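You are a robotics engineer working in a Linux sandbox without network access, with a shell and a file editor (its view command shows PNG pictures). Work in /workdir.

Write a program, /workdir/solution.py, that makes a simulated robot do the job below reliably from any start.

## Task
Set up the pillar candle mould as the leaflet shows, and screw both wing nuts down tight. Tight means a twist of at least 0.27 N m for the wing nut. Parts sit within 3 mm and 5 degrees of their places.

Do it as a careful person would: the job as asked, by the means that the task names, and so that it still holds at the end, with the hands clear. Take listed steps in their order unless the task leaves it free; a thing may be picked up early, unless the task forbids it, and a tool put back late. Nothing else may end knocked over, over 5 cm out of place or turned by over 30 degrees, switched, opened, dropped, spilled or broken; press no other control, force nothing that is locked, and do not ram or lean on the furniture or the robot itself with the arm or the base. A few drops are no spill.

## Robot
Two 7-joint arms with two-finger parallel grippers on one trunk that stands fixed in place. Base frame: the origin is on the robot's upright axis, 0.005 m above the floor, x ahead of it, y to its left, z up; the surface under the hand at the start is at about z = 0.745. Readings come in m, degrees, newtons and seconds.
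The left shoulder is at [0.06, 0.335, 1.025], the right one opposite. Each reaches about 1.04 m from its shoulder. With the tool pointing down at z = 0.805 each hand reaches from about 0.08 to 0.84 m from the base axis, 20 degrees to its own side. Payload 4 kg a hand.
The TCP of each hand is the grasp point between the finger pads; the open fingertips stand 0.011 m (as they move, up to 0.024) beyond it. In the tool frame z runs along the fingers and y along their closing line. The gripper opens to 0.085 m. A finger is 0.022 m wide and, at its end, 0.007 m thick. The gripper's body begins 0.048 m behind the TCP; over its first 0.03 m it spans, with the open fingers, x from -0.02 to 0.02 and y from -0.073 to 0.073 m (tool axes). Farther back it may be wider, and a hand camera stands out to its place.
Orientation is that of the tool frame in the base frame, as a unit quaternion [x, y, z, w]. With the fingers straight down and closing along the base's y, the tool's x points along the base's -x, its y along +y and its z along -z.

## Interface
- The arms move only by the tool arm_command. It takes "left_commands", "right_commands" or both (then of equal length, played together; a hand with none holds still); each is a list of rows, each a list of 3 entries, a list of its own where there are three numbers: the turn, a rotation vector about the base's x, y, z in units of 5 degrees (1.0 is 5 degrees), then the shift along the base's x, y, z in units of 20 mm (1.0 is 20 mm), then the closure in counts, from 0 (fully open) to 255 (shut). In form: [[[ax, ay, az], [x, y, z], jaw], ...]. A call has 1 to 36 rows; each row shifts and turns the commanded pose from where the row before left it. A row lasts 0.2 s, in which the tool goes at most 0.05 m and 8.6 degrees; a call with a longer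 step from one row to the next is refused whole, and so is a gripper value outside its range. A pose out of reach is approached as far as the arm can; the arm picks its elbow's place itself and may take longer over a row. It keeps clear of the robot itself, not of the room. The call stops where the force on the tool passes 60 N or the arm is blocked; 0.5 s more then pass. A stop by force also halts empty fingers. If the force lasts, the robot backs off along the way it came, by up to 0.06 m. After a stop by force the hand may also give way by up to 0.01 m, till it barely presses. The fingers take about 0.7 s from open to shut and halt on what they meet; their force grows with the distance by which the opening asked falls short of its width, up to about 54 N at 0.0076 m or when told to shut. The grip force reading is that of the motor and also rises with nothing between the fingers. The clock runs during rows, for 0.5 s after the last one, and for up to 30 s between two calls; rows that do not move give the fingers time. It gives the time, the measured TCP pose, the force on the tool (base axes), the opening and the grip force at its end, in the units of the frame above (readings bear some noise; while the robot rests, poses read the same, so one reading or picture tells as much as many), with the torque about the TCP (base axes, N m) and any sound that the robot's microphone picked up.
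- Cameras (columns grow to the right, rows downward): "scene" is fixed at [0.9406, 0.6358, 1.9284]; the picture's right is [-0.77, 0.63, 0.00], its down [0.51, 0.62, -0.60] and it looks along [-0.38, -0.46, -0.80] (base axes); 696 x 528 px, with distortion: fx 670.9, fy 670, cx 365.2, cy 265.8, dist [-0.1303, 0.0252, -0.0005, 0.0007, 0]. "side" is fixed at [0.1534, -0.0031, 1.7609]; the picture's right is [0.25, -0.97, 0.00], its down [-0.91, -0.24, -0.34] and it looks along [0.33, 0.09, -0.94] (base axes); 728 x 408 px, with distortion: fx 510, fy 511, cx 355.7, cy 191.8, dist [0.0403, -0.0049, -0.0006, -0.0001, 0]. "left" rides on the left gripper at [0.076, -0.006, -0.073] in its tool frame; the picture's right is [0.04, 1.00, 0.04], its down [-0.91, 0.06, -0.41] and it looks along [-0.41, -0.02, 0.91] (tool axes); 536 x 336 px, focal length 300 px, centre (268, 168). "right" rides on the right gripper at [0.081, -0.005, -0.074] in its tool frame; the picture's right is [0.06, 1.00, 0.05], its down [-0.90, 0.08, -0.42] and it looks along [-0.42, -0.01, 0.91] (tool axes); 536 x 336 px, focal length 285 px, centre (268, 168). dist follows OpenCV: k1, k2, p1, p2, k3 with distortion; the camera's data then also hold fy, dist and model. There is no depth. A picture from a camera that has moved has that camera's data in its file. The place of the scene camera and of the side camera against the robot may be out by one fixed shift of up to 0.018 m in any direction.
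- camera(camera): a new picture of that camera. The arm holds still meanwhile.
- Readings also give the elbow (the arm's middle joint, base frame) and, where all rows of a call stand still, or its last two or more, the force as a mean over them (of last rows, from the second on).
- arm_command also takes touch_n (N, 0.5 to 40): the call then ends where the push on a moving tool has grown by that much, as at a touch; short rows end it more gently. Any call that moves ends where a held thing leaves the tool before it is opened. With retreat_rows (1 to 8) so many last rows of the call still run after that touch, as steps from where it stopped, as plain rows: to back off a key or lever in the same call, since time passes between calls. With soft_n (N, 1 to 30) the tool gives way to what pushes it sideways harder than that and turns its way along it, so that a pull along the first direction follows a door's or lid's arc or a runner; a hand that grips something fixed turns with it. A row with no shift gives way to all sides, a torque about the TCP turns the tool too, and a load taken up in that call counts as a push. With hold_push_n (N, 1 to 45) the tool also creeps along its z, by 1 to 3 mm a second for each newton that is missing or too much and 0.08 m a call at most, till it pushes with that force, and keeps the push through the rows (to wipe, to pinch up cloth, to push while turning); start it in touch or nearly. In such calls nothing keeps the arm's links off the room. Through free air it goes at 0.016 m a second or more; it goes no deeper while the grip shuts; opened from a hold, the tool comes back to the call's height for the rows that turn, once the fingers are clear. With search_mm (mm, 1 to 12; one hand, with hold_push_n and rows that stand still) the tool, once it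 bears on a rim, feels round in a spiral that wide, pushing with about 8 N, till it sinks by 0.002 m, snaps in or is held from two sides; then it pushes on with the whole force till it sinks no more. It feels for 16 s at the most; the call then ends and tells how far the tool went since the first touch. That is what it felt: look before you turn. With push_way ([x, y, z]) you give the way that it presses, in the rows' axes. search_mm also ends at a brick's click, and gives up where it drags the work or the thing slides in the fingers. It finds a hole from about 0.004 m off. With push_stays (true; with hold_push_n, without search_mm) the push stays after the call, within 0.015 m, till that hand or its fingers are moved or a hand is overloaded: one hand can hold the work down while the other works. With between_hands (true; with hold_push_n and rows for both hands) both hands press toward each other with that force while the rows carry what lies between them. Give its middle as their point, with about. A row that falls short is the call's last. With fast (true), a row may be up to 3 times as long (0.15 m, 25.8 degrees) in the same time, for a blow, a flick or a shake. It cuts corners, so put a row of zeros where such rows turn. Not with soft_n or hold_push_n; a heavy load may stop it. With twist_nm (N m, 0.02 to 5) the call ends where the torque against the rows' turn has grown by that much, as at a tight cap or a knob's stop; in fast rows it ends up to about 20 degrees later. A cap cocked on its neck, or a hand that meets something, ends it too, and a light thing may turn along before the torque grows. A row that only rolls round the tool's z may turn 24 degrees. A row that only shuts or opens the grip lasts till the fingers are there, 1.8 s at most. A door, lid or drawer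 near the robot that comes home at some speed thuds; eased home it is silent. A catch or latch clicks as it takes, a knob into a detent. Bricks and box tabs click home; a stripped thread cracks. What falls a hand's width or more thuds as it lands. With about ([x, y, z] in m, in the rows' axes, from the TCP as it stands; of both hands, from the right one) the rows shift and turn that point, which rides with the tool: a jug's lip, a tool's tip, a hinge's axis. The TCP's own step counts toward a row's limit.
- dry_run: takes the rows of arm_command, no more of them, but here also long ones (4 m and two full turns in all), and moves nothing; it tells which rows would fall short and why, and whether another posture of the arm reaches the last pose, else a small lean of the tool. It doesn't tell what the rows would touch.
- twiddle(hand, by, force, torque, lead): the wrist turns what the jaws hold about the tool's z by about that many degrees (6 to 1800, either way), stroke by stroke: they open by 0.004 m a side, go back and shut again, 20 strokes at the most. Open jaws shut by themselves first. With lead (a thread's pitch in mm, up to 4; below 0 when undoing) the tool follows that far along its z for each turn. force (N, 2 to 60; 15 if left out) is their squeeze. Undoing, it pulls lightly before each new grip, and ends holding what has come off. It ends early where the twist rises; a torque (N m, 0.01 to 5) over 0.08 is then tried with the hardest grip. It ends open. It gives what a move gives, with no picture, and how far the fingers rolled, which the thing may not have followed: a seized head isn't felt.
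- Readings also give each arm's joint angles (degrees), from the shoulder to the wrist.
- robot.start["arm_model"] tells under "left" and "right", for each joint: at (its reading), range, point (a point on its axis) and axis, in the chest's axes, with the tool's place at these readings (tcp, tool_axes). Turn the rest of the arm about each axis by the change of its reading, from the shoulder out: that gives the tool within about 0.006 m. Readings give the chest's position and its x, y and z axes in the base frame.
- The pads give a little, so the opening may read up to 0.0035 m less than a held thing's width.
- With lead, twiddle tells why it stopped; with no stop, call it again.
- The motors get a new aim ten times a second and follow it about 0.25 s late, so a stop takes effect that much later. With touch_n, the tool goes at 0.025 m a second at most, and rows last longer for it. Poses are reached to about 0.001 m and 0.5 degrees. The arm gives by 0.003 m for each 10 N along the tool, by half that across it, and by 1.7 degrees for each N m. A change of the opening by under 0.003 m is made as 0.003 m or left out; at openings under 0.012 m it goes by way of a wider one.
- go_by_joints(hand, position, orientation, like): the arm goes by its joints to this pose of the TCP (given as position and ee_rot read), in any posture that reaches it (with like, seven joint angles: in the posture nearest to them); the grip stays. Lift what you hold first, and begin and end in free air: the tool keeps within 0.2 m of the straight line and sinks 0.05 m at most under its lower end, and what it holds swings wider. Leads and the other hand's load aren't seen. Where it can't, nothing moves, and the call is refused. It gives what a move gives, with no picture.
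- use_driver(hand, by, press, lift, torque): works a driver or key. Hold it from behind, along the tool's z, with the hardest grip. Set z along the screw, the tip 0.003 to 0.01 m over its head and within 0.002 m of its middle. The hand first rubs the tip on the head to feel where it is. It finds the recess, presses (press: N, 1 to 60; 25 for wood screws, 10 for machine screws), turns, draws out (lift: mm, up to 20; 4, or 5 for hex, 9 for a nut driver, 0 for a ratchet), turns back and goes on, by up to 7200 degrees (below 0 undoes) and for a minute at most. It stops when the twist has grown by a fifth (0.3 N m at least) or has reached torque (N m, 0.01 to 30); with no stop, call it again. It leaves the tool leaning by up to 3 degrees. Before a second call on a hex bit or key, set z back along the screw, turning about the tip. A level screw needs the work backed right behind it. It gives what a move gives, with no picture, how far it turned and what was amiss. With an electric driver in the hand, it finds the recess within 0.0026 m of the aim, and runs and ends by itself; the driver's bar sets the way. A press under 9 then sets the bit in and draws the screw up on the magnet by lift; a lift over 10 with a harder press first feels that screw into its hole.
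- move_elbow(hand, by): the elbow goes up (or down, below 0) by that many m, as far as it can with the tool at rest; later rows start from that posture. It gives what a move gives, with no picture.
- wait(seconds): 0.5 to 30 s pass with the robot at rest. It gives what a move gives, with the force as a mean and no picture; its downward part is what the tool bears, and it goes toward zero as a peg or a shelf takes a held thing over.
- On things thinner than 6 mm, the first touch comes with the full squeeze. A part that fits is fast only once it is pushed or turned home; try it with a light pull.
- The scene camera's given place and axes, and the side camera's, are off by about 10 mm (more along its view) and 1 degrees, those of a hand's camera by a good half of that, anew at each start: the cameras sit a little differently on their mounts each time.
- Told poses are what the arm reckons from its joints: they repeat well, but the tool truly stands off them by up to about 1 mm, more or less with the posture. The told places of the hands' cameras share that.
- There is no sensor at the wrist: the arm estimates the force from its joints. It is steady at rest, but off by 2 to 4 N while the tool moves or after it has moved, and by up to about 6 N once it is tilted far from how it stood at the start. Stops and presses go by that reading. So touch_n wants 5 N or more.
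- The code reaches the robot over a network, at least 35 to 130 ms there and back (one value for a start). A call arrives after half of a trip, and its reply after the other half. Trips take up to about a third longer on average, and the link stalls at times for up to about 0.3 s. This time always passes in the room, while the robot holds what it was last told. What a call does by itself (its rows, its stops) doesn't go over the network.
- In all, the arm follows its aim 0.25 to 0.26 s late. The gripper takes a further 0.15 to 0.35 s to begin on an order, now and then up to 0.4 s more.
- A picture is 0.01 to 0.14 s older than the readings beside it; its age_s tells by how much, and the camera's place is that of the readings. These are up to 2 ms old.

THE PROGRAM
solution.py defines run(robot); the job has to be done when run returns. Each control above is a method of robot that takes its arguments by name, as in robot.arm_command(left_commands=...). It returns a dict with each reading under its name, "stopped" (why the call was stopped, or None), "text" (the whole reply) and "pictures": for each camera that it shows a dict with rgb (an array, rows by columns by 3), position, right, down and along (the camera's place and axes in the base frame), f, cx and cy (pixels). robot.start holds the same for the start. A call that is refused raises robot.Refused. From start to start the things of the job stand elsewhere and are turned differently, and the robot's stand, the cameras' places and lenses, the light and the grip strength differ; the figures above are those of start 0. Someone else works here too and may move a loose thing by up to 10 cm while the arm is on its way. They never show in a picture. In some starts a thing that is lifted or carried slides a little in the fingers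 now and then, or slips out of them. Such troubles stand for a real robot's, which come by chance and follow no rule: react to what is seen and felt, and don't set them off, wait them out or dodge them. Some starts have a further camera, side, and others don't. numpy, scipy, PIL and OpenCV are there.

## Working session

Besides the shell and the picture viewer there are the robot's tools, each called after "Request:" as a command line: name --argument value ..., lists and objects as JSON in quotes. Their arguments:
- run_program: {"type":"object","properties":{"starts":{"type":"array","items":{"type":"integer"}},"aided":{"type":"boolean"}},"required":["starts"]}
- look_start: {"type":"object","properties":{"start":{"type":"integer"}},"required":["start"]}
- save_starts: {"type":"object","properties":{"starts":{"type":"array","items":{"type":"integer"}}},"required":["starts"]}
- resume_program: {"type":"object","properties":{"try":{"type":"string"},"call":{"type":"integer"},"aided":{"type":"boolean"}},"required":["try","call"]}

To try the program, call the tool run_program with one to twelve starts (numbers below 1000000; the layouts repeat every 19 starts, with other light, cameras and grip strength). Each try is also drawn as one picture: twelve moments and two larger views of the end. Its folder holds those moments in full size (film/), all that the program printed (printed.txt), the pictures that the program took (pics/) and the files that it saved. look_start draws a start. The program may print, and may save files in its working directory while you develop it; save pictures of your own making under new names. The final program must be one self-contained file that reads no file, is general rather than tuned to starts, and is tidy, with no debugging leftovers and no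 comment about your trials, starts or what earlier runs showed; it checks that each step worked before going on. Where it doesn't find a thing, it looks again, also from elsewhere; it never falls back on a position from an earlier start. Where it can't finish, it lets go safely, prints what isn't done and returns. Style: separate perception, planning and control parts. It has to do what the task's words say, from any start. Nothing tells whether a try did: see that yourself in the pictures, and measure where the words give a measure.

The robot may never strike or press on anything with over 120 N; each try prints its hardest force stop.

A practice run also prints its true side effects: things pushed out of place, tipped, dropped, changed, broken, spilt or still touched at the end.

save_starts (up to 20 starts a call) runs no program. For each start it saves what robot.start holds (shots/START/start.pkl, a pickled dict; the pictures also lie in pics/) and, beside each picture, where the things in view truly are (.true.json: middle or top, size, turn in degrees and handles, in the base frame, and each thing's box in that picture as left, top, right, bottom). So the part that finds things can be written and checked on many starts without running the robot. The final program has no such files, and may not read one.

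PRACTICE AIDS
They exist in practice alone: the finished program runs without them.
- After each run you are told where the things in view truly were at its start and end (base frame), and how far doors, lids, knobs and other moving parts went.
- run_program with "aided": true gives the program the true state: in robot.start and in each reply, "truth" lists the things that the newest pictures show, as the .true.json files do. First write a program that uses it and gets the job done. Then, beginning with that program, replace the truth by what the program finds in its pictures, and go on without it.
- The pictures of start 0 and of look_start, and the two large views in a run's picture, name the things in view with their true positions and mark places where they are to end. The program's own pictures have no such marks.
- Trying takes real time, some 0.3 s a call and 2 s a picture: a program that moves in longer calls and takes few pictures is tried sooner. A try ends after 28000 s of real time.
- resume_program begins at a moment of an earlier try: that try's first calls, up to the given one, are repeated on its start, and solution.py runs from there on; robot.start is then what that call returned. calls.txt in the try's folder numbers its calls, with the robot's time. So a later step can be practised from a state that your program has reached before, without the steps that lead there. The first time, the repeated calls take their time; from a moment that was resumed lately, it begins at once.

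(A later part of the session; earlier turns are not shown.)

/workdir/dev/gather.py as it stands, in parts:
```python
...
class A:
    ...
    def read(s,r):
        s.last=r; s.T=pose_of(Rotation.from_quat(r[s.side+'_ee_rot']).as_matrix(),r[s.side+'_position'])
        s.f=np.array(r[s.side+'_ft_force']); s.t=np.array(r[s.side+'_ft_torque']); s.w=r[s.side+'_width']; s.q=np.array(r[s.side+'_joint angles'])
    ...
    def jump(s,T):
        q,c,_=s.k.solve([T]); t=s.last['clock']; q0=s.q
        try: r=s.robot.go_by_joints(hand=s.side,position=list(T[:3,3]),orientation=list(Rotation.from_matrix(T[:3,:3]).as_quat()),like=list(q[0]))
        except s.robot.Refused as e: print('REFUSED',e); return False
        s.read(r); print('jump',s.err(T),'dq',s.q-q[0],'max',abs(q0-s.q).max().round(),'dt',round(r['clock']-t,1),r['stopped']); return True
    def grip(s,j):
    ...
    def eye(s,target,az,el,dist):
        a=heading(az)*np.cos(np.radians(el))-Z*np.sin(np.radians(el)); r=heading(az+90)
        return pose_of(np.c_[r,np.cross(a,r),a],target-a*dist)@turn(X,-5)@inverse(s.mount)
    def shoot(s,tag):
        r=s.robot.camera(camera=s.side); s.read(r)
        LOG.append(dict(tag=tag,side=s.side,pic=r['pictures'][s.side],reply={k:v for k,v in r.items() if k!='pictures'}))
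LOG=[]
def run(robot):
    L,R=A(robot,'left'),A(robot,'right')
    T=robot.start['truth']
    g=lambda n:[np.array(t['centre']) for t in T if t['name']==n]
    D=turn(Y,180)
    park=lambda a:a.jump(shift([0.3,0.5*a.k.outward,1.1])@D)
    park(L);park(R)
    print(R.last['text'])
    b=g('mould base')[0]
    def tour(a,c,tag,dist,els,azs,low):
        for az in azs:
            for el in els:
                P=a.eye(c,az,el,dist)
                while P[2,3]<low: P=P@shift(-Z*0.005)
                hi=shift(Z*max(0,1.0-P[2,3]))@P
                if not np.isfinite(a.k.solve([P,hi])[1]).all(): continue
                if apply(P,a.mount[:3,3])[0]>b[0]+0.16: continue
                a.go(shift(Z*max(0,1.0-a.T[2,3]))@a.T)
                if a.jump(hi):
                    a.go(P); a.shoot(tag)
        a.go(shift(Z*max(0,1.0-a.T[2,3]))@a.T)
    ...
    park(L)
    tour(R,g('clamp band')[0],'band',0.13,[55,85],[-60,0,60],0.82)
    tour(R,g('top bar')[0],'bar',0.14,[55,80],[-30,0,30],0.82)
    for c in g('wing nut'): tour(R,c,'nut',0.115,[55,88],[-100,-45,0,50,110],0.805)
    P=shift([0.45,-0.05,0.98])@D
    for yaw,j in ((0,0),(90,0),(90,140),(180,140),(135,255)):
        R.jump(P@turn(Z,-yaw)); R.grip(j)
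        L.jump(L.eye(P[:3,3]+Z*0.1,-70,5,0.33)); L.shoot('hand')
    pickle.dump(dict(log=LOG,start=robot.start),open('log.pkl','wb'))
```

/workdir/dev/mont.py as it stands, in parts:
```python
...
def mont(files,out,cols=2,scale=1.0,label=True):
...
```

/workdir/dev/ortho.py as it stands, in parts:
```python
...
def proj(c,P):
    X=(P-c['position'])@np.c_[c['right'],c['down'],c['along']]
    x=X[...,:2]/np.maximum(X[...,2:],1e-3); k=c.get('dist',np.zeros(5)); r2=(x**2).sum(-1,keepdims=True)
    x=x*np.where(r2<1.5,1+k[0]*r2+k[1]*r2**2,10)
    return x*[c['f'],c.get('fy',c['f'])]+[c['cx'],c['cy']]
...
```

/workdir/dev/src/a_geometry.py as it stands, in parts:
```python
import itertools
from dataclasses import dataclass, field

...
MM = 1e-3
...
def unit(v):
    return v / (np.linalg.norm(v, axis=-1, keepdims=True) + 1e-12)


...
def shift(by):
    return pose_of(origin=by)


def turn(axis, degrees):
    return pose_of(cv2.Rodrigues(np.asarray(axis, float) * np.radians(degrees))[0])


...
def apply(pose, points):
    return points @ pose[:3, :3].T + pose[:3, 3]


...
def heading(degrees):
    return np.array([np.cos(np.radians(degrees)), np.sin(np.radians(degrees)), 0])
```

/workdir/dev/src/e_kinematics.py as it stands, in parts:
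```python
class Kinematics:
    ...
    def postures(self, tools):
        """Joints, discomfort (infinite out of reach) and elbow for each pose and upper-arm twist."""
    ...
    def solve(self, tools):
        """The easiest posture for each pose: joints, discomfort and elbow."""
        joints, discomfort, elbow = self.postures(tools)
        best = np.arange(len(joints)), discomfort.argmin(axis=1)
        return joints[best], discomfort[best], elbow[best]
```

View /workdir/view/a.png

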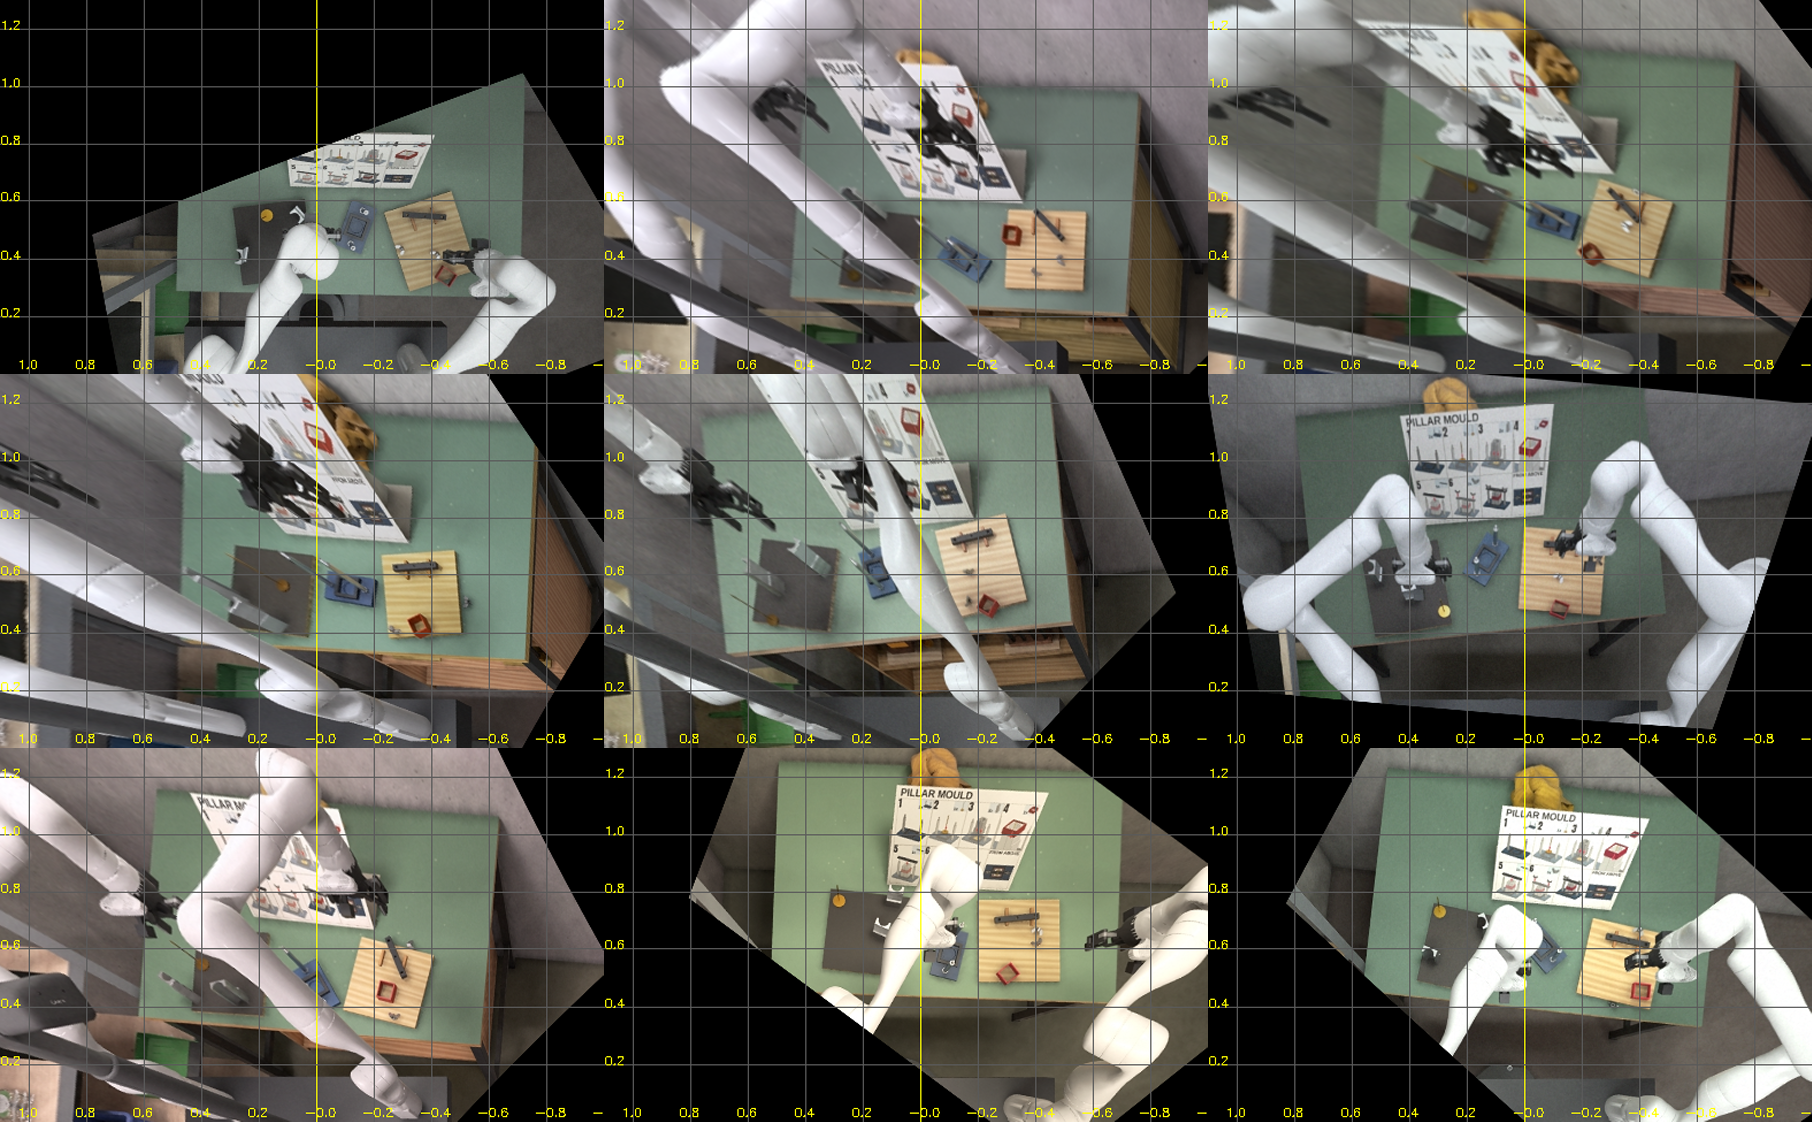

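```bash
cd /workdir; python3 - <<'E'
s=open('dev/gather.py').read()
s=s.replace("r=s.robot.camera(camera=s.side); s.read(r)","r=s.robot.camera(camera=s.side)")
s=s.replace("reply={k:v for k,v in r.items() if k!='pictures'})","reply={k:v for k,v in s.last.items() if k!='pictures'},cam={k:v for k,v in r.items() if k!='pictures'})")
s=s.replace("q,c,_=s.k.solve([T]); t=s.last['clock']; q0=s.q","q,c,e=s.k.postures([T]); c=c+abs(q-s.q).max(-1)/200+np.where(e[...,1]>0.39,np.inf,0); c[np.isnan(c)]=np.inf\n        if not np.isfinite(c.min()): return False\n        q=q[:,c.argmin()]; t=s.last['clock']; q0=s.q; w0=time.time()")
s=s.replace("r['stopped']); return True","r['stopped'],'wall',round(time.time()-w0,1)); return True")
s=s.replace("park=lambda a:a.jump(shift([0.3,0.5*a.k.outward,1.1])@D)","park=lambda a:a.jump(shift([0.32,0.3,1.1] if a is L else [0.32,-0.45,1.1])@turn(Z,25 if a is L else -45)@D)")
s=s.replace("if apply(P,a.mount[:3,3])[0]>b[0]+0.16: continue","if apply(P,a.mount[:3,3])[0]>b[0]+0.16 or apply(P,a.mount[:3,3])[1]>b[1]+0.55 or apply(P,-Z*0.31)[1]>b[1]+0.55 or apply(P,-Z*0.31)[0]>b[0]+0.16: continue")
s=s.replace("    print(R.last['text'])\n","    w0=time.time()\n").replace("    pickle.dump","    print('wall',time.time()-w0)\n    pickle.dump")
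open('dev/gather.py','w').write(s)
E
cat dev/src/a_geometry.py dev/src/e_kinematics.py dev/gather.py > solution.py
```

```text
(no output)
```

Request:
run_program --starts '[27,23]' --aided true

```text
start 27: the program ran to its end; ended at 726 s after 342 calls; force stops 0; side effects: none; picture: runs/006_start27/film.png
truly, at the start (base frame, m): mould base middle [0.518, -0.137, 0.822], turned 160.0 degrees; wick pin middle [0.557, 0.172, 0.827], turned 50.0 degrees; mould half middle [0.565, 0.061, 0.818], turned -48.0 degrees; mould half middle [0.432, 0.245, 0.818], turned -98.0 degrees; clamp band middle [0.352, -0.443, 0.781], turned 147.0 degrees; top bar middle [0.559, -0.368, 0.784], turned 86.0 degrees; wing nut middle [0.443, -0.289, 0.776], turned -143.0 degrees; wing nut middle [0.424, -0.411, 0.776], turned -134.0 degrees; mould leaflet middle [0.751, -0.119, 0.891], turned -91.0 degrees; mould clamp board middle [0.47, -0.393, 0.768], turned -72.0 degrees; mould half board middle [0.464, 0.148, 0.764], turned -82.0 degrees
truly, at the end (base frame, m): mould base middle [0.518, -0.137, 0.822], turned 160.0 degrees; wick pin middle [0.557, 0.172, 0.827], turned 50.0 degrees; mould half middle [0.565, 0.061, 0.818], turned -48.0 degrees; mould half middle [0.432, 0.245, 0.818], turned -98.0 degrees; clamp band middle [0.352, -0.444, 0.781], turned 147.0 degrees; top bar middle [0.559, -0.368, 0.784], turned 86.0 degrees; wing nut middle [0.443, -0.289, 0.776], turned -143.0 degrees; wing nut middle [0.424, -0.411, 0.776], turned -134.0 degrees; mould half board middle [0.464, 0.148, 0.764], turned -82.0 degrees; mould leaflet middle [0.751, -0.119, 0.891], turned -91.0 degrees; mould clamp board middle [0.47, -0.393, 0.768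], turned -72.0 degrees
p [ 0.3  -0.29 -0.04  0.03  0.02  0.08] dq [-0.3   0.17 -0.5  -0.    0.23  0.1  -0.34] max 186.0 dt 10.2 None wall 7.3
jump [-0.52  0.36 -0.1   0.05 -0.12 -0.13] dq [ 0.33 -0.17  0.6  -0.02 -0.2  -0.07  0.45] max 40.0 dt 2.8 None wall 2.2
jump [ 0.43  0.07  0.83 -0.27  0.03 -0.13] dq [ 0.39 -0.26  1.    0.28 -0.63 -0.51  0.8 ] max 25.0 dt 2.1 None wall 1.6
jump [-0.1   0.39  0.07 -0.06 -0.2  -0.21] dq [-0.28 -0.04 -0.4   0.2   0.19 -0.29  0.06] max 33.0 dt 2.5 None wall 1.9
jump [0.2  0.16 0.26 0.03 0.05 0.07] dq [-0.07  0.25 -0.3   0.08  0.35  0.06 -0.49] max 49.0 dt 3.0 None wall 2.5
jump [-0.26 -0.31  0.65 -0.19  0.01  0.12] dq [-0.34  0.42 -0.6  -0.04  0.26  0.1  -0.34] max 42.0 dt 2.9 None wall 2.2
jump [-0.08 -0.6   0.97 -0.1  -0.02 -0.15] dq [-1.04  0.71 -1.6  -0.01  0.98 -0.03 -0.77] max 281.0 dt 14.9 None wall 10.6
jump [ 0.45 -0.04  0.18  0.28 -0.12 -0.2 ] dq [ 0.99 -0.82  2.1   0.38 -0.86 -0.98  1.1 ] max 43.0 dt 2.7 None wall 1.9
jump [ 0.17 -0.25 -0.32 -0.16  0.15  0.03] dq [ 2.25 -1.07  3.4   0.06 -1.38 -0.1   1.6 ] max 89.0 dt 5.4 None wall 3.8
jump [0.78 0.04 0.21 0.02 0.02 0.18] dq [ 2.08 -2.27  4.7   0.07 -2.42 -2.12  2.86] max 44.0 dt 3.0 None wall 2.2
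jump [-0.7   0.   -0.7   0.11 -0.23 -0.11] dq [-0.06  0.03 -0.2  -0.04  0.21  0.11 -0.09] max 226.0 dt 12.1 None wall 9.3
jaw 0 0.0852 0.1
jump [ 0.56 -0.23 -0.39 -0.1  -0.25  0.04] dq [-4.27  0.63 -3.3   0.31 -0.65  0.94  0.95] max 206.0 dt 322.0 None wall 8.5
jump [ 0.5   0.    0.   -0.   -0.   -0.32] dq [ 0.57 -0.21  1.1   0.12 -0.56 -0.06  0.86] max 259.0 dt 25.2 None wall 10.1
jaw 0 0.0852 0.1
jump [ 0.64 -0.14 -0.32 -0.1  -0.03  0.07] dq [-4.27  0.63 -3.2   0.21 -0.65  0.94  1.05] max 0.0 dt 15.9 None wall 0.6
jump [ 0.5   0.    0.1  -0.16 -0.   -0.32] dq [ 0.57 -0.21  1.1   0.12 -0.56 -0.06  0.86] max 0.0 dt 1.9 None wall 0.7
jaw 140 0.0384 0.0
jump [ 0.64 -0.14 -0.32 -0.1  -0.03  0.07] dq [-4.27  0.63 -3.3   0.21 -0.65  0.94  1.05] max 0.0 dt 3.5 None wall 0.6
jump [-0.2  0.5 -0.5 -0.  -0.  -0. ] dq [ 0.84 -0.67  2.    0.16 -1.29 -0.49  1.11] max 81.0 dt 5.8 None wall 3.6
jaw 140 0.0384 0.0
jump [ 0.6  -0.17 -0.24 -0.1  -0.03  0.07] dq [-4.27  0.63 -3.3   0.21 -0.65  0.94  1.05] max 0.0 dt 6.9 None wall 0.6
jump [ 0.21  0.21 -0.1   0.21 -0.09 -0.08] dq [-0.43 -0.11 -0.3   0.32 -0.06 -0.36  0.16] max 36.0 dt 3.8 None wall 2.3
jaw 255 0.0 34.8
jump [ 0.64 -0.14 -0.32 -0.1  -0.03  0.07] dq [-4.27  0.63 -3.3   0.21 -0.65  0.94  1.05] max 0.0 dt 5.4 None wall 0.8
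wall 580.7008407115936

start 23: the program ran to its end; ended at 663 s after 318 calls; force stops 0; side effects: none; picture: runs/006_start23/film.png
truly, at the start (base frame, m): mould base middle [0.464, -0.015, 0.824], turned -151.0 degrees; wick pin middle [0.542, 0.374, 0.829], turned -9.0 degrees; mould half middle [0.417, 0.239, 0.819], turned 13.0 degrees; mould half middle [0.432, 0.408, 0.819], turned 145.0 degrees; clamp band middle [0.441, -0.267, 0.78], turned 76.0 degrees; top bar middle [0.559, -0.299, 0.78], turned -157.0 degrees; wing nut middle [0.362, -0.29, 0.775], turned 82.0 degrees; wing nut middle [0.612, -0.344, 0.765], turned 13.0 degrees; mould clamp board middle [0.48, -0.267, 0.767], turned -105.0 degrees; mould half board middle [0.519, 0.282, 0.763], turned -94.0 degrees
truly, at the end (base frame, m): mould base middle [0.464, -0.015, 0.824], turned -151.0 degrees; wick pin middle [0.542, 0.374, 0.829], turned -9.0 degrees; mould half middle [0.417, 0.239, 0.819], turned 13.0 degrees; mould half middle [0.432, 0.408, 0.819], turned 145.0 degrees; clamp band middle [0.441, -0.267, 0.78], turned 76.0 degrees; top bar middle [0.559, -0.299, 0.78], turned -157.0 degrees; wing nut middle [0.362, -0.29, 0.775], turned 82.0 degrees; wing nut middle [0.612, -0.344, 0.765], turned 13.0 degrees; mould clamp board middle [0.48, -0.267, 0.767], turned -105.0 degrees; mould leaflet middle [0.787, -0.017, 0.89], turned -96.0 degrees; mould half board middle [0.519, 0.282, 0.763], turned -94.0 degrees
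1  0.05  0.04  0.01  0.04] dq [-0.08 -0.02 -0.1   0.09  0.    0.06  0.03] max 50.0 dt 3.0 None wall 2.4
jump [ 0.5   0.11 -0.04  0.06 -0.24  0.04] dq [ 1.75 -0.58  1.5   0.31  0.63 -0.37 -0.59] max 282.0 dt 14.9 None wall 9.8
jump [-0.39  0.03 -0.55  0.04  0.06  0.22] dq [ 1.22 -0.03  1.6  -0.09 -0.36  0.1   0.42] max 30.0 dt 2.2 None wall 1.6
jump [-0.37 -0.05  0.31 -0.11 -0.12  0.26] dq [ 2.64 -2.06  4.9  -0.01 -2.6   0.36  3.08] max 84.0 dt 4.8 None wall 3.8
jump [0.31 0.23 0.31 0.18 0.19 0.02] dq [ 2.71 -2.3   4.7   0.21 -1.84 -1.43  2.58] max 50.0 dt 3.3 None wall 2.2
jump [-0.13 -0.05  0.17  0.07  0.07  0.14] dq [-0.08  0.    0.1   0.   -0.06  0.08 -0.09] max 209.0 dt 11.3 None wall 8.1
jump [ 0.12  0.64 -0.47 -0.13 -0.21 -0.28] dq [-0.05 -0.17  0.    0.24  0.07 -0.23  0.13] max 31.0 dt 2.3 None wall 1.7
jump [-0.57  0.11 -0.06 -0.1  -0.02  0.32] dq [-0.45  0.32 -0.8  -0.06  0.46  0.22 -0.5 ] max 39.0 dt 3.5 None wall 2.5
jump [-0.22 -0.15  1.1   0.11  0.07 -0.34] dq [ 2.38 -0.64  4.2   0.34 -2.66 -0.33  2.19] max 282.0 dt 14.9 None wall 11.2
jump [ 0.26 -0.52  0.92 -0.08 -0.2   0.07] dq [ 0.2   0.1   0.6  -0.29 -0.44  0.01  0.44] max 31.0 dt 2.3 None wall 1.6
jump [ 0.   -0.4   0.7   0.   -0.11  0.34] dq [-0.55  0.22 -0.9   0.29  0.6  -0.11 -0.77] max 218.0 dt 11.8 None wall 9.1
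jaw 0 0.0848 0.1
jump [-0.38 -0.22  0.1   0.1  -0.21  0.29] dq [-3.97  0.87 -2.9   0.13 -0.93  1.35  1.33] max 216.0 dt 257.3 None wall 8.3
jump [ 0.6  -0.2   0.5  -0.08  0.08 -0.  ] dq [ 0.88 -0.22  1.6  -0.05 -0.87  0.01  0.77] max 259.0 dt 25.5 None wall 9.7
jaw 0 0.0848 0.1
jump [-0.38 -0.22  0.1   0.02 -0.15  0.34] dq [-3.97  0.87 -2.9   0.13 -0.93  1.35  1.33] max 0.0 dt 15.7 None wall 0.6
jump [ 0.6  -0.2   0.5  -0.08  0.08 -0.  ] dq [ 0.88 -0.12  1.6  -0.05 -0.87  0.01  0.77] max 0.0 dt 1.6 None wall 0.6
jaw 140 0.0384 0.1
jump [-0.38 -0.22  0.1   0.02 -0.15  0.34] dq [-3.97  0.87 -2.9   0.13 -0.93  1.35  1.43] max 0.0 dt 3.2 None wall 0.5
jump [ 0.2  -0.8   0.4  -0.11 -0.    0.11] dq [ 0.65 -0.18  1.   -0.11 -0.4  -0.11  0.23] max 80.0 dt 5.7 None wall 3.6
jaw 140 0.0384 0.0
jump [-0.38 -0.22  0.1   0.02 -0.15  0.34] dq [-3.97  0.87 -2.9   0.13 -0.93  1.35  1.43] max 0.0 dt 6.6 None wall 0.6
jump [-0.49  0.07  0.4  -0.11  0.04 -0.23] dq [ 0.08  0.08 -0.1  -0.05  0.13  0.11 -0.03] max 36.0 dt 3.4 None wall 1.8
jaw 255 0.0 24.4
jump [-0.38 -0.22  0.1   0.02 -0.15  0.34] dq [-3.97  0.87 -2.9   0.13 -0.93  1.35  1.43] max 0.0 dt 5.0 None wall 0.6
wall 521.5156652927399
```

```bash
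cd /workdir; grep -E "settle|jaw|STOP|REFUS" runs/006_start27/printed.txt | head -24; python3 - <<'E'
import pickle,sys,collections
sys.path.insert(0,'dev'); from mont import mont
for s in (23,27):
    d=pickle.load(open(f'runs/006_start{s}/log.pkl','rb'))
    print(collections.Counter((l['tag'],l['side']) for l in d['log']))
print({k:str(v)[:200] for k,v in d['log'][0]['cam'].items()})
mont([l['pic']['rgb'][...,::-1] for l in d['log'] if l['tag']=='hand']+[l['pic']['rgb'][...,::-1] for l in d['log'] if l['tag']=='finger'][7:11],'view/a.png',3,1.25)
E
```

```text
settle [ 0.4  -0.8   0.2  -0.34  0.11  0.46] [ 0.2 -0.2  0.1]
settle [ 0.2   0.2  -0.1  -0.23  0.   -0.11] [0.7 0.3 0.7]
settle [-0.7   0.   -0.5   0.34  0.23 -0.11] [ 1.1 -0.4 -0.3]
settle [ 0.8  -0.2   0.    0.   -0.46  0.  ] [ 0.9 -0.3  0.3]
settle [-0.3  -0.8   0.   -0.23  0.11  0.  ] [ 1.2 -0.1 -1.1]
settle [-0.1   1.2   0.4   0.34  0.23 -0.  ] [ 1.4 -0.7 -1. ]
jaw 0 0.0852 0.0
jaw 40 0.0724 0.1
jaw 80 0.0585 0.0
jaw 120 0.0452 0.1
jaw 160 0.0313 0.0
jaw 200 0.0184 0.0
jaw 220 0.0112 0.1
jaw 230 0.0077 0.0
jaw 255 0.0 37.2
jaw 0 0.0848 0.1
settle [ 0.6   1.    0.1   0.11  0.   -0.  ] [ 1.   1.5 -0.1]
settle [-0.3  -0.4   0.1   0.    0.11  0.  ] [ 0.2  1.8 -0.1]
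settle [-0.2 -0.3  0.   0.   0.   0. ] [ 0.3  1.7 -0.2]
settle [-0.2  -0.3   0.1   0.    0.11  0.  ] [ 0.3  1.8 -0.2]
settle [ 0.6  0.8 -0.1  0.   0.   0. ] [ 0.1  1.2 -0.3]
settle [-0.3  -0.3   0.    0.    0.11  0.  ] [-0.6  1.4 -0.9]
jaw 0 0.0852 0.0
jaw 40 0.0724 0.0
Counter({('nut', 'right'): 15, ('base', 'right'): 10, ('half', 'left'): 10, ('base', 'left'): 9, ('finger', 'left'): 7, ('finger', 'right'): 7, ('pin', 'left'): 6, ('band', 'right'): 6, ('hand', 'left'): 5, ('bar', 'right'): 3})
Counter({('nut', 'right'): 20, ('half', 'left'): 11, ('base', 'right'): 10, ('finger', 'left'): 7, ('finger', 'right'): 7, ('base', 'left'): 6, ('pin', 'left'): 6, ('band', 'right'): 6, ('bar', 'right'): 6, ('hand', 'left'): 5})
{'stopped': 'None', 'text': 'taken', 'taken': '', 'truth': "[{'name': 'mould base', 'centre': [0.518, -0.137, 0.822], 'size': [0.166, 0.094, 0.128], 'yaw': 160.0, 'tilt': 0, 'foot_top_z': [0.758, 0.886]}, {'name': 'wick pin', 'centre': [0.557, 0.172, 0.827], '"}
```

View /workdir/view/a.png

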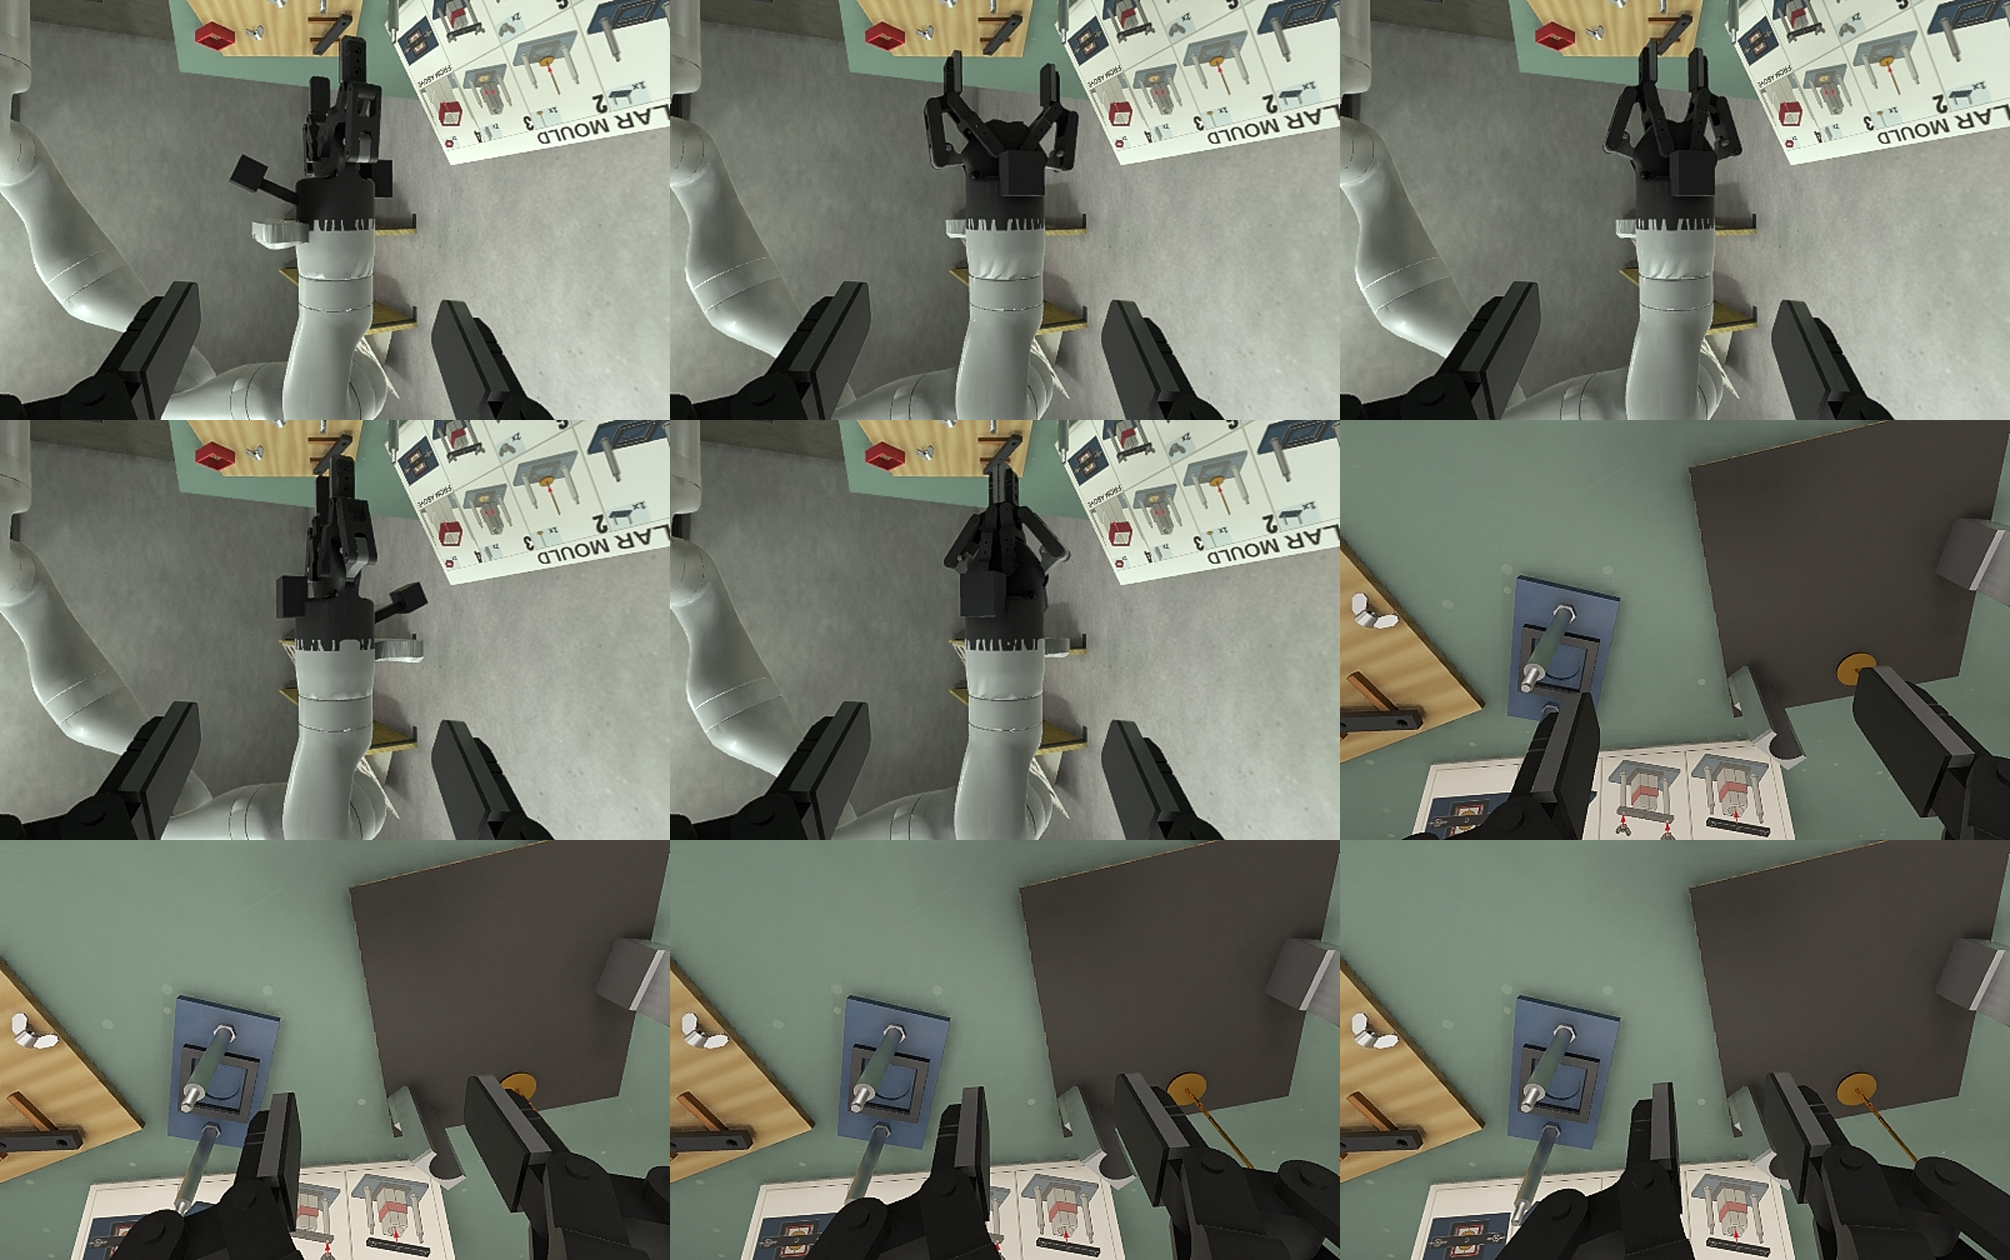

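```bash
cd /workdir; cat > dev/src/b_shape.py <<'E'
class Shape:
    """A union of convex solids, with the edges that show in a picture. Built in millimetres."""

    def __init__(self, step):
        self.step = step
        self.planes, self.starts = np.zeros((0, 4)), []
        self.skin = np.zeros((0, 3))
        self.points, self.tangents = np.zeros((0, 3)), np.zeros((0, 3))
        self.rods = np.zeros((0, 5))

    def _along(self, a, b, ends):
        count = max(1, int(np.ceil(np.linalg.norm(b - a) / self.step - 0.01)))
        at = np.linspace(0, 1, count + 1) if ends else (np.arange(count) + 0.5) / count
        return a + at[:, None] * (b - a)

    def solid(self, low, high):
        """The convex solid between two matching rings of corners."""
        planes = ConvexHull(np.r_[low, high]).equations
        planes = planes[np.unique(planes.round(4) + 0.0, axis=0, return_index=True)[1]]
        self.starts.append(len(self.planes))
        self.planes = np.r_[self.planes, planes * [1, 1, 1, MM]]
        for first, second in ((low, np.roll(low, 1, 0)), (high, np.roll(high, 1, 0)), (low, high)):
            self.skin = np.vstack([self.skin] + [self._along(a, b, True)[1:] * MM for a, b in zip(first, second)])
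        return self

    def lines(self, starts, ends):
        for a, b in zip(np.asarray(starts, float), np.asarray(ends, float)):
            points = self._along(a, b, False)
            self.points = np.r_[self.points, points * MM]
            self.tangents = np.r_[self.tangents, np.tile(unit(b - a), (len(points), 1))]
        return self

    def loop(self, corners):
        return self.lines(corners, np.roll(corners, 1, 0))

    def prism(self, low, high):
        return self.solid(low, high).loop(low).loop(high).lines(low, high)

    def circle(self, x, radius, z):
        points = ring(radius, 0, max(10, int(2 * np.pi * radius / self.step)))
        self.tangents = np.r_[self.tangents, unit(np.cross(Z, points))]
        self.points = np.r_[self.points, (points + [x, 0, z]) * MM]
        return self

    def rod(self, x, radii, heights):
        """An upright cylinder or cone, whose outline depends on the view."""
        low, high = np.c_[[x, x], [0, 0], heights, radii].astype(float)
        places = self._along(low, high, False) * MM
        slope = (radii[1] - radii[0]) / (heights[1] - heights[0])
        self.rods = np.r_[self.rods, np.c_[places, np.full(len(places), slope)]]
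        return self.solid(*(ring(r, z, 12) + X * x for r, z in zip(radii, heights)))

    def scaled(self, factor):
        other = Shape(self.step)
        other.planes, other.starts = self.planes * [1, 1, 1, factor], self.starts
        other.skin, other.points, other.tangents = self.skin * factor, self.points * factor, self.tangents
        other.rods = self.rods * ([factor] * 4 + [1])
        return other

    @cached_property
    def bounds(self):
        return np.array([self.skin.min(axis=0), self.skin.max(axis=0)])

    @property
    def middle(self):
        return self.bounds.mean(axis=0)

    @property
    def radius(self):
        return np.linalg.norm(self.bounds[1] - self.middle)

    def distance(self, points, cap):
        """The least distance of the points from the shape, at most cap; below 0 inside it."""
        near = points[((points > self.bounds[0] - cap) & (points < self.bounds[1] + cap)).all(axis=1)]
        if not len(near):
            return cap
        heights = near @ self.planes[:, :3].T + self.planes[:, 3]
        return min(cap, np.maximum.reduceat(heights, self.starts, axis=1).min())

    def hides(self, eye, points, grown):
        """Which points the shape, grown by so much, hides from the eye."""
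        rays = points - eye
        hidden = np.linalg.norm(np.cross(unit(rays), self.middle - eye), axis=1) < self.radius + abs(grown)
        if hidden.any():
            rates = rays[hidden] @ self.planes[:, :3].T + 1e-12
            meets = (grown - self.planes[:, 3] - self.planes[:, :3] @ eye) / rates
            enters = np.maximum.reduceat(np.where(rates < 0, meets, 0), self.starts, axis=1)
            leaves = np.minimum.reduceat(np.where(rates > 0, meets, 1), self.starts, axis=1)
            hidden[hidden] = (enters < leaves).any(axis=1)
        return hidden

    def edges_from(self, eye):
        """Points and directions of the edges that show from the eye."""
        points, tangents = [self.points], [self.tangents]
        axis, radius, slope = self.rods[:, :3], self.rods[:, 3:4], self.rods[:, 4:]
        level = (eye - axis) * [1, 1, 0]
        cos = (radius + slope * (eye[2] - axis[:, 2:])) / (np.linalg.norm(level, axis=1, keepdims=True) + 1e-9)
        shown = abs(cos[:, 0]) < 0.95
        for sign in (-1, 1):
            out = unit(level) * cos + sign * np.cross(Z, unit(level)) * np.sqrt(np.clip(1 - cos ** 2, 0, 1))
            points.append((axis + radius * out)[shown])
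            tangents.append(unit(Z + slope * out)[shown])
        points, tangents = np.vstack(points), np.vstack(tangents)
        shown = ~self.hides(eye, points, -0.08 * MM)
        return points[shown], tangents[shown]


def ring(radius, z, count, start=0.0):
    return np.array([heading(start + 360 * i / count) * radius + Z * z for i in range(count)])


def oblong(xs, ys, z):
    """The corners of a level rectangle; a single number stands for a span about 0."""
    (x0, x1), (y0, y1) = ((-v / 2, v / 2) if np.isscalar(v) else v for v in (xs, ys))
    return np.array([[x0, y0, z], [x1, y0, z], [x1, y1, z], [x0, y1, z]], float)


def block(xs, ys, zs):
    return oblong(xs, ys, zs[0]), oblong(xs, ys, zs[1])


E
sed -i 's/^from dataclasses import dataclass, field/from dataclasses import dataclass, field\nfrom functools import cached_property, lru_cache/' dev/src/a_geometry.py
python3 - <<'E'
import pickle,sys,cv2,numpy as np
sys.path.insert(0,'dev'); from mont import mont; from ortho import proj
d=pickle.load(open(f'runs/006_start27/log.pkl','rb'))
ims=[]
N=[np.array(t['centre']) for t in d['start']['truth'] if t['name']=='wing nut']
for i,l in enumerate([l for l in d['log'] if l['tag']=='nut']):
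    u,v=proj(l['pic'],N[i//10]).astype(int)
    ims.append(l['pic']['rgb'][v-75:v+75,u-75:u+75,::-1])
mont(ims[:10]+ims[12:20],'view/a.png',6,2.2)
E
```

```text
(no output)
```

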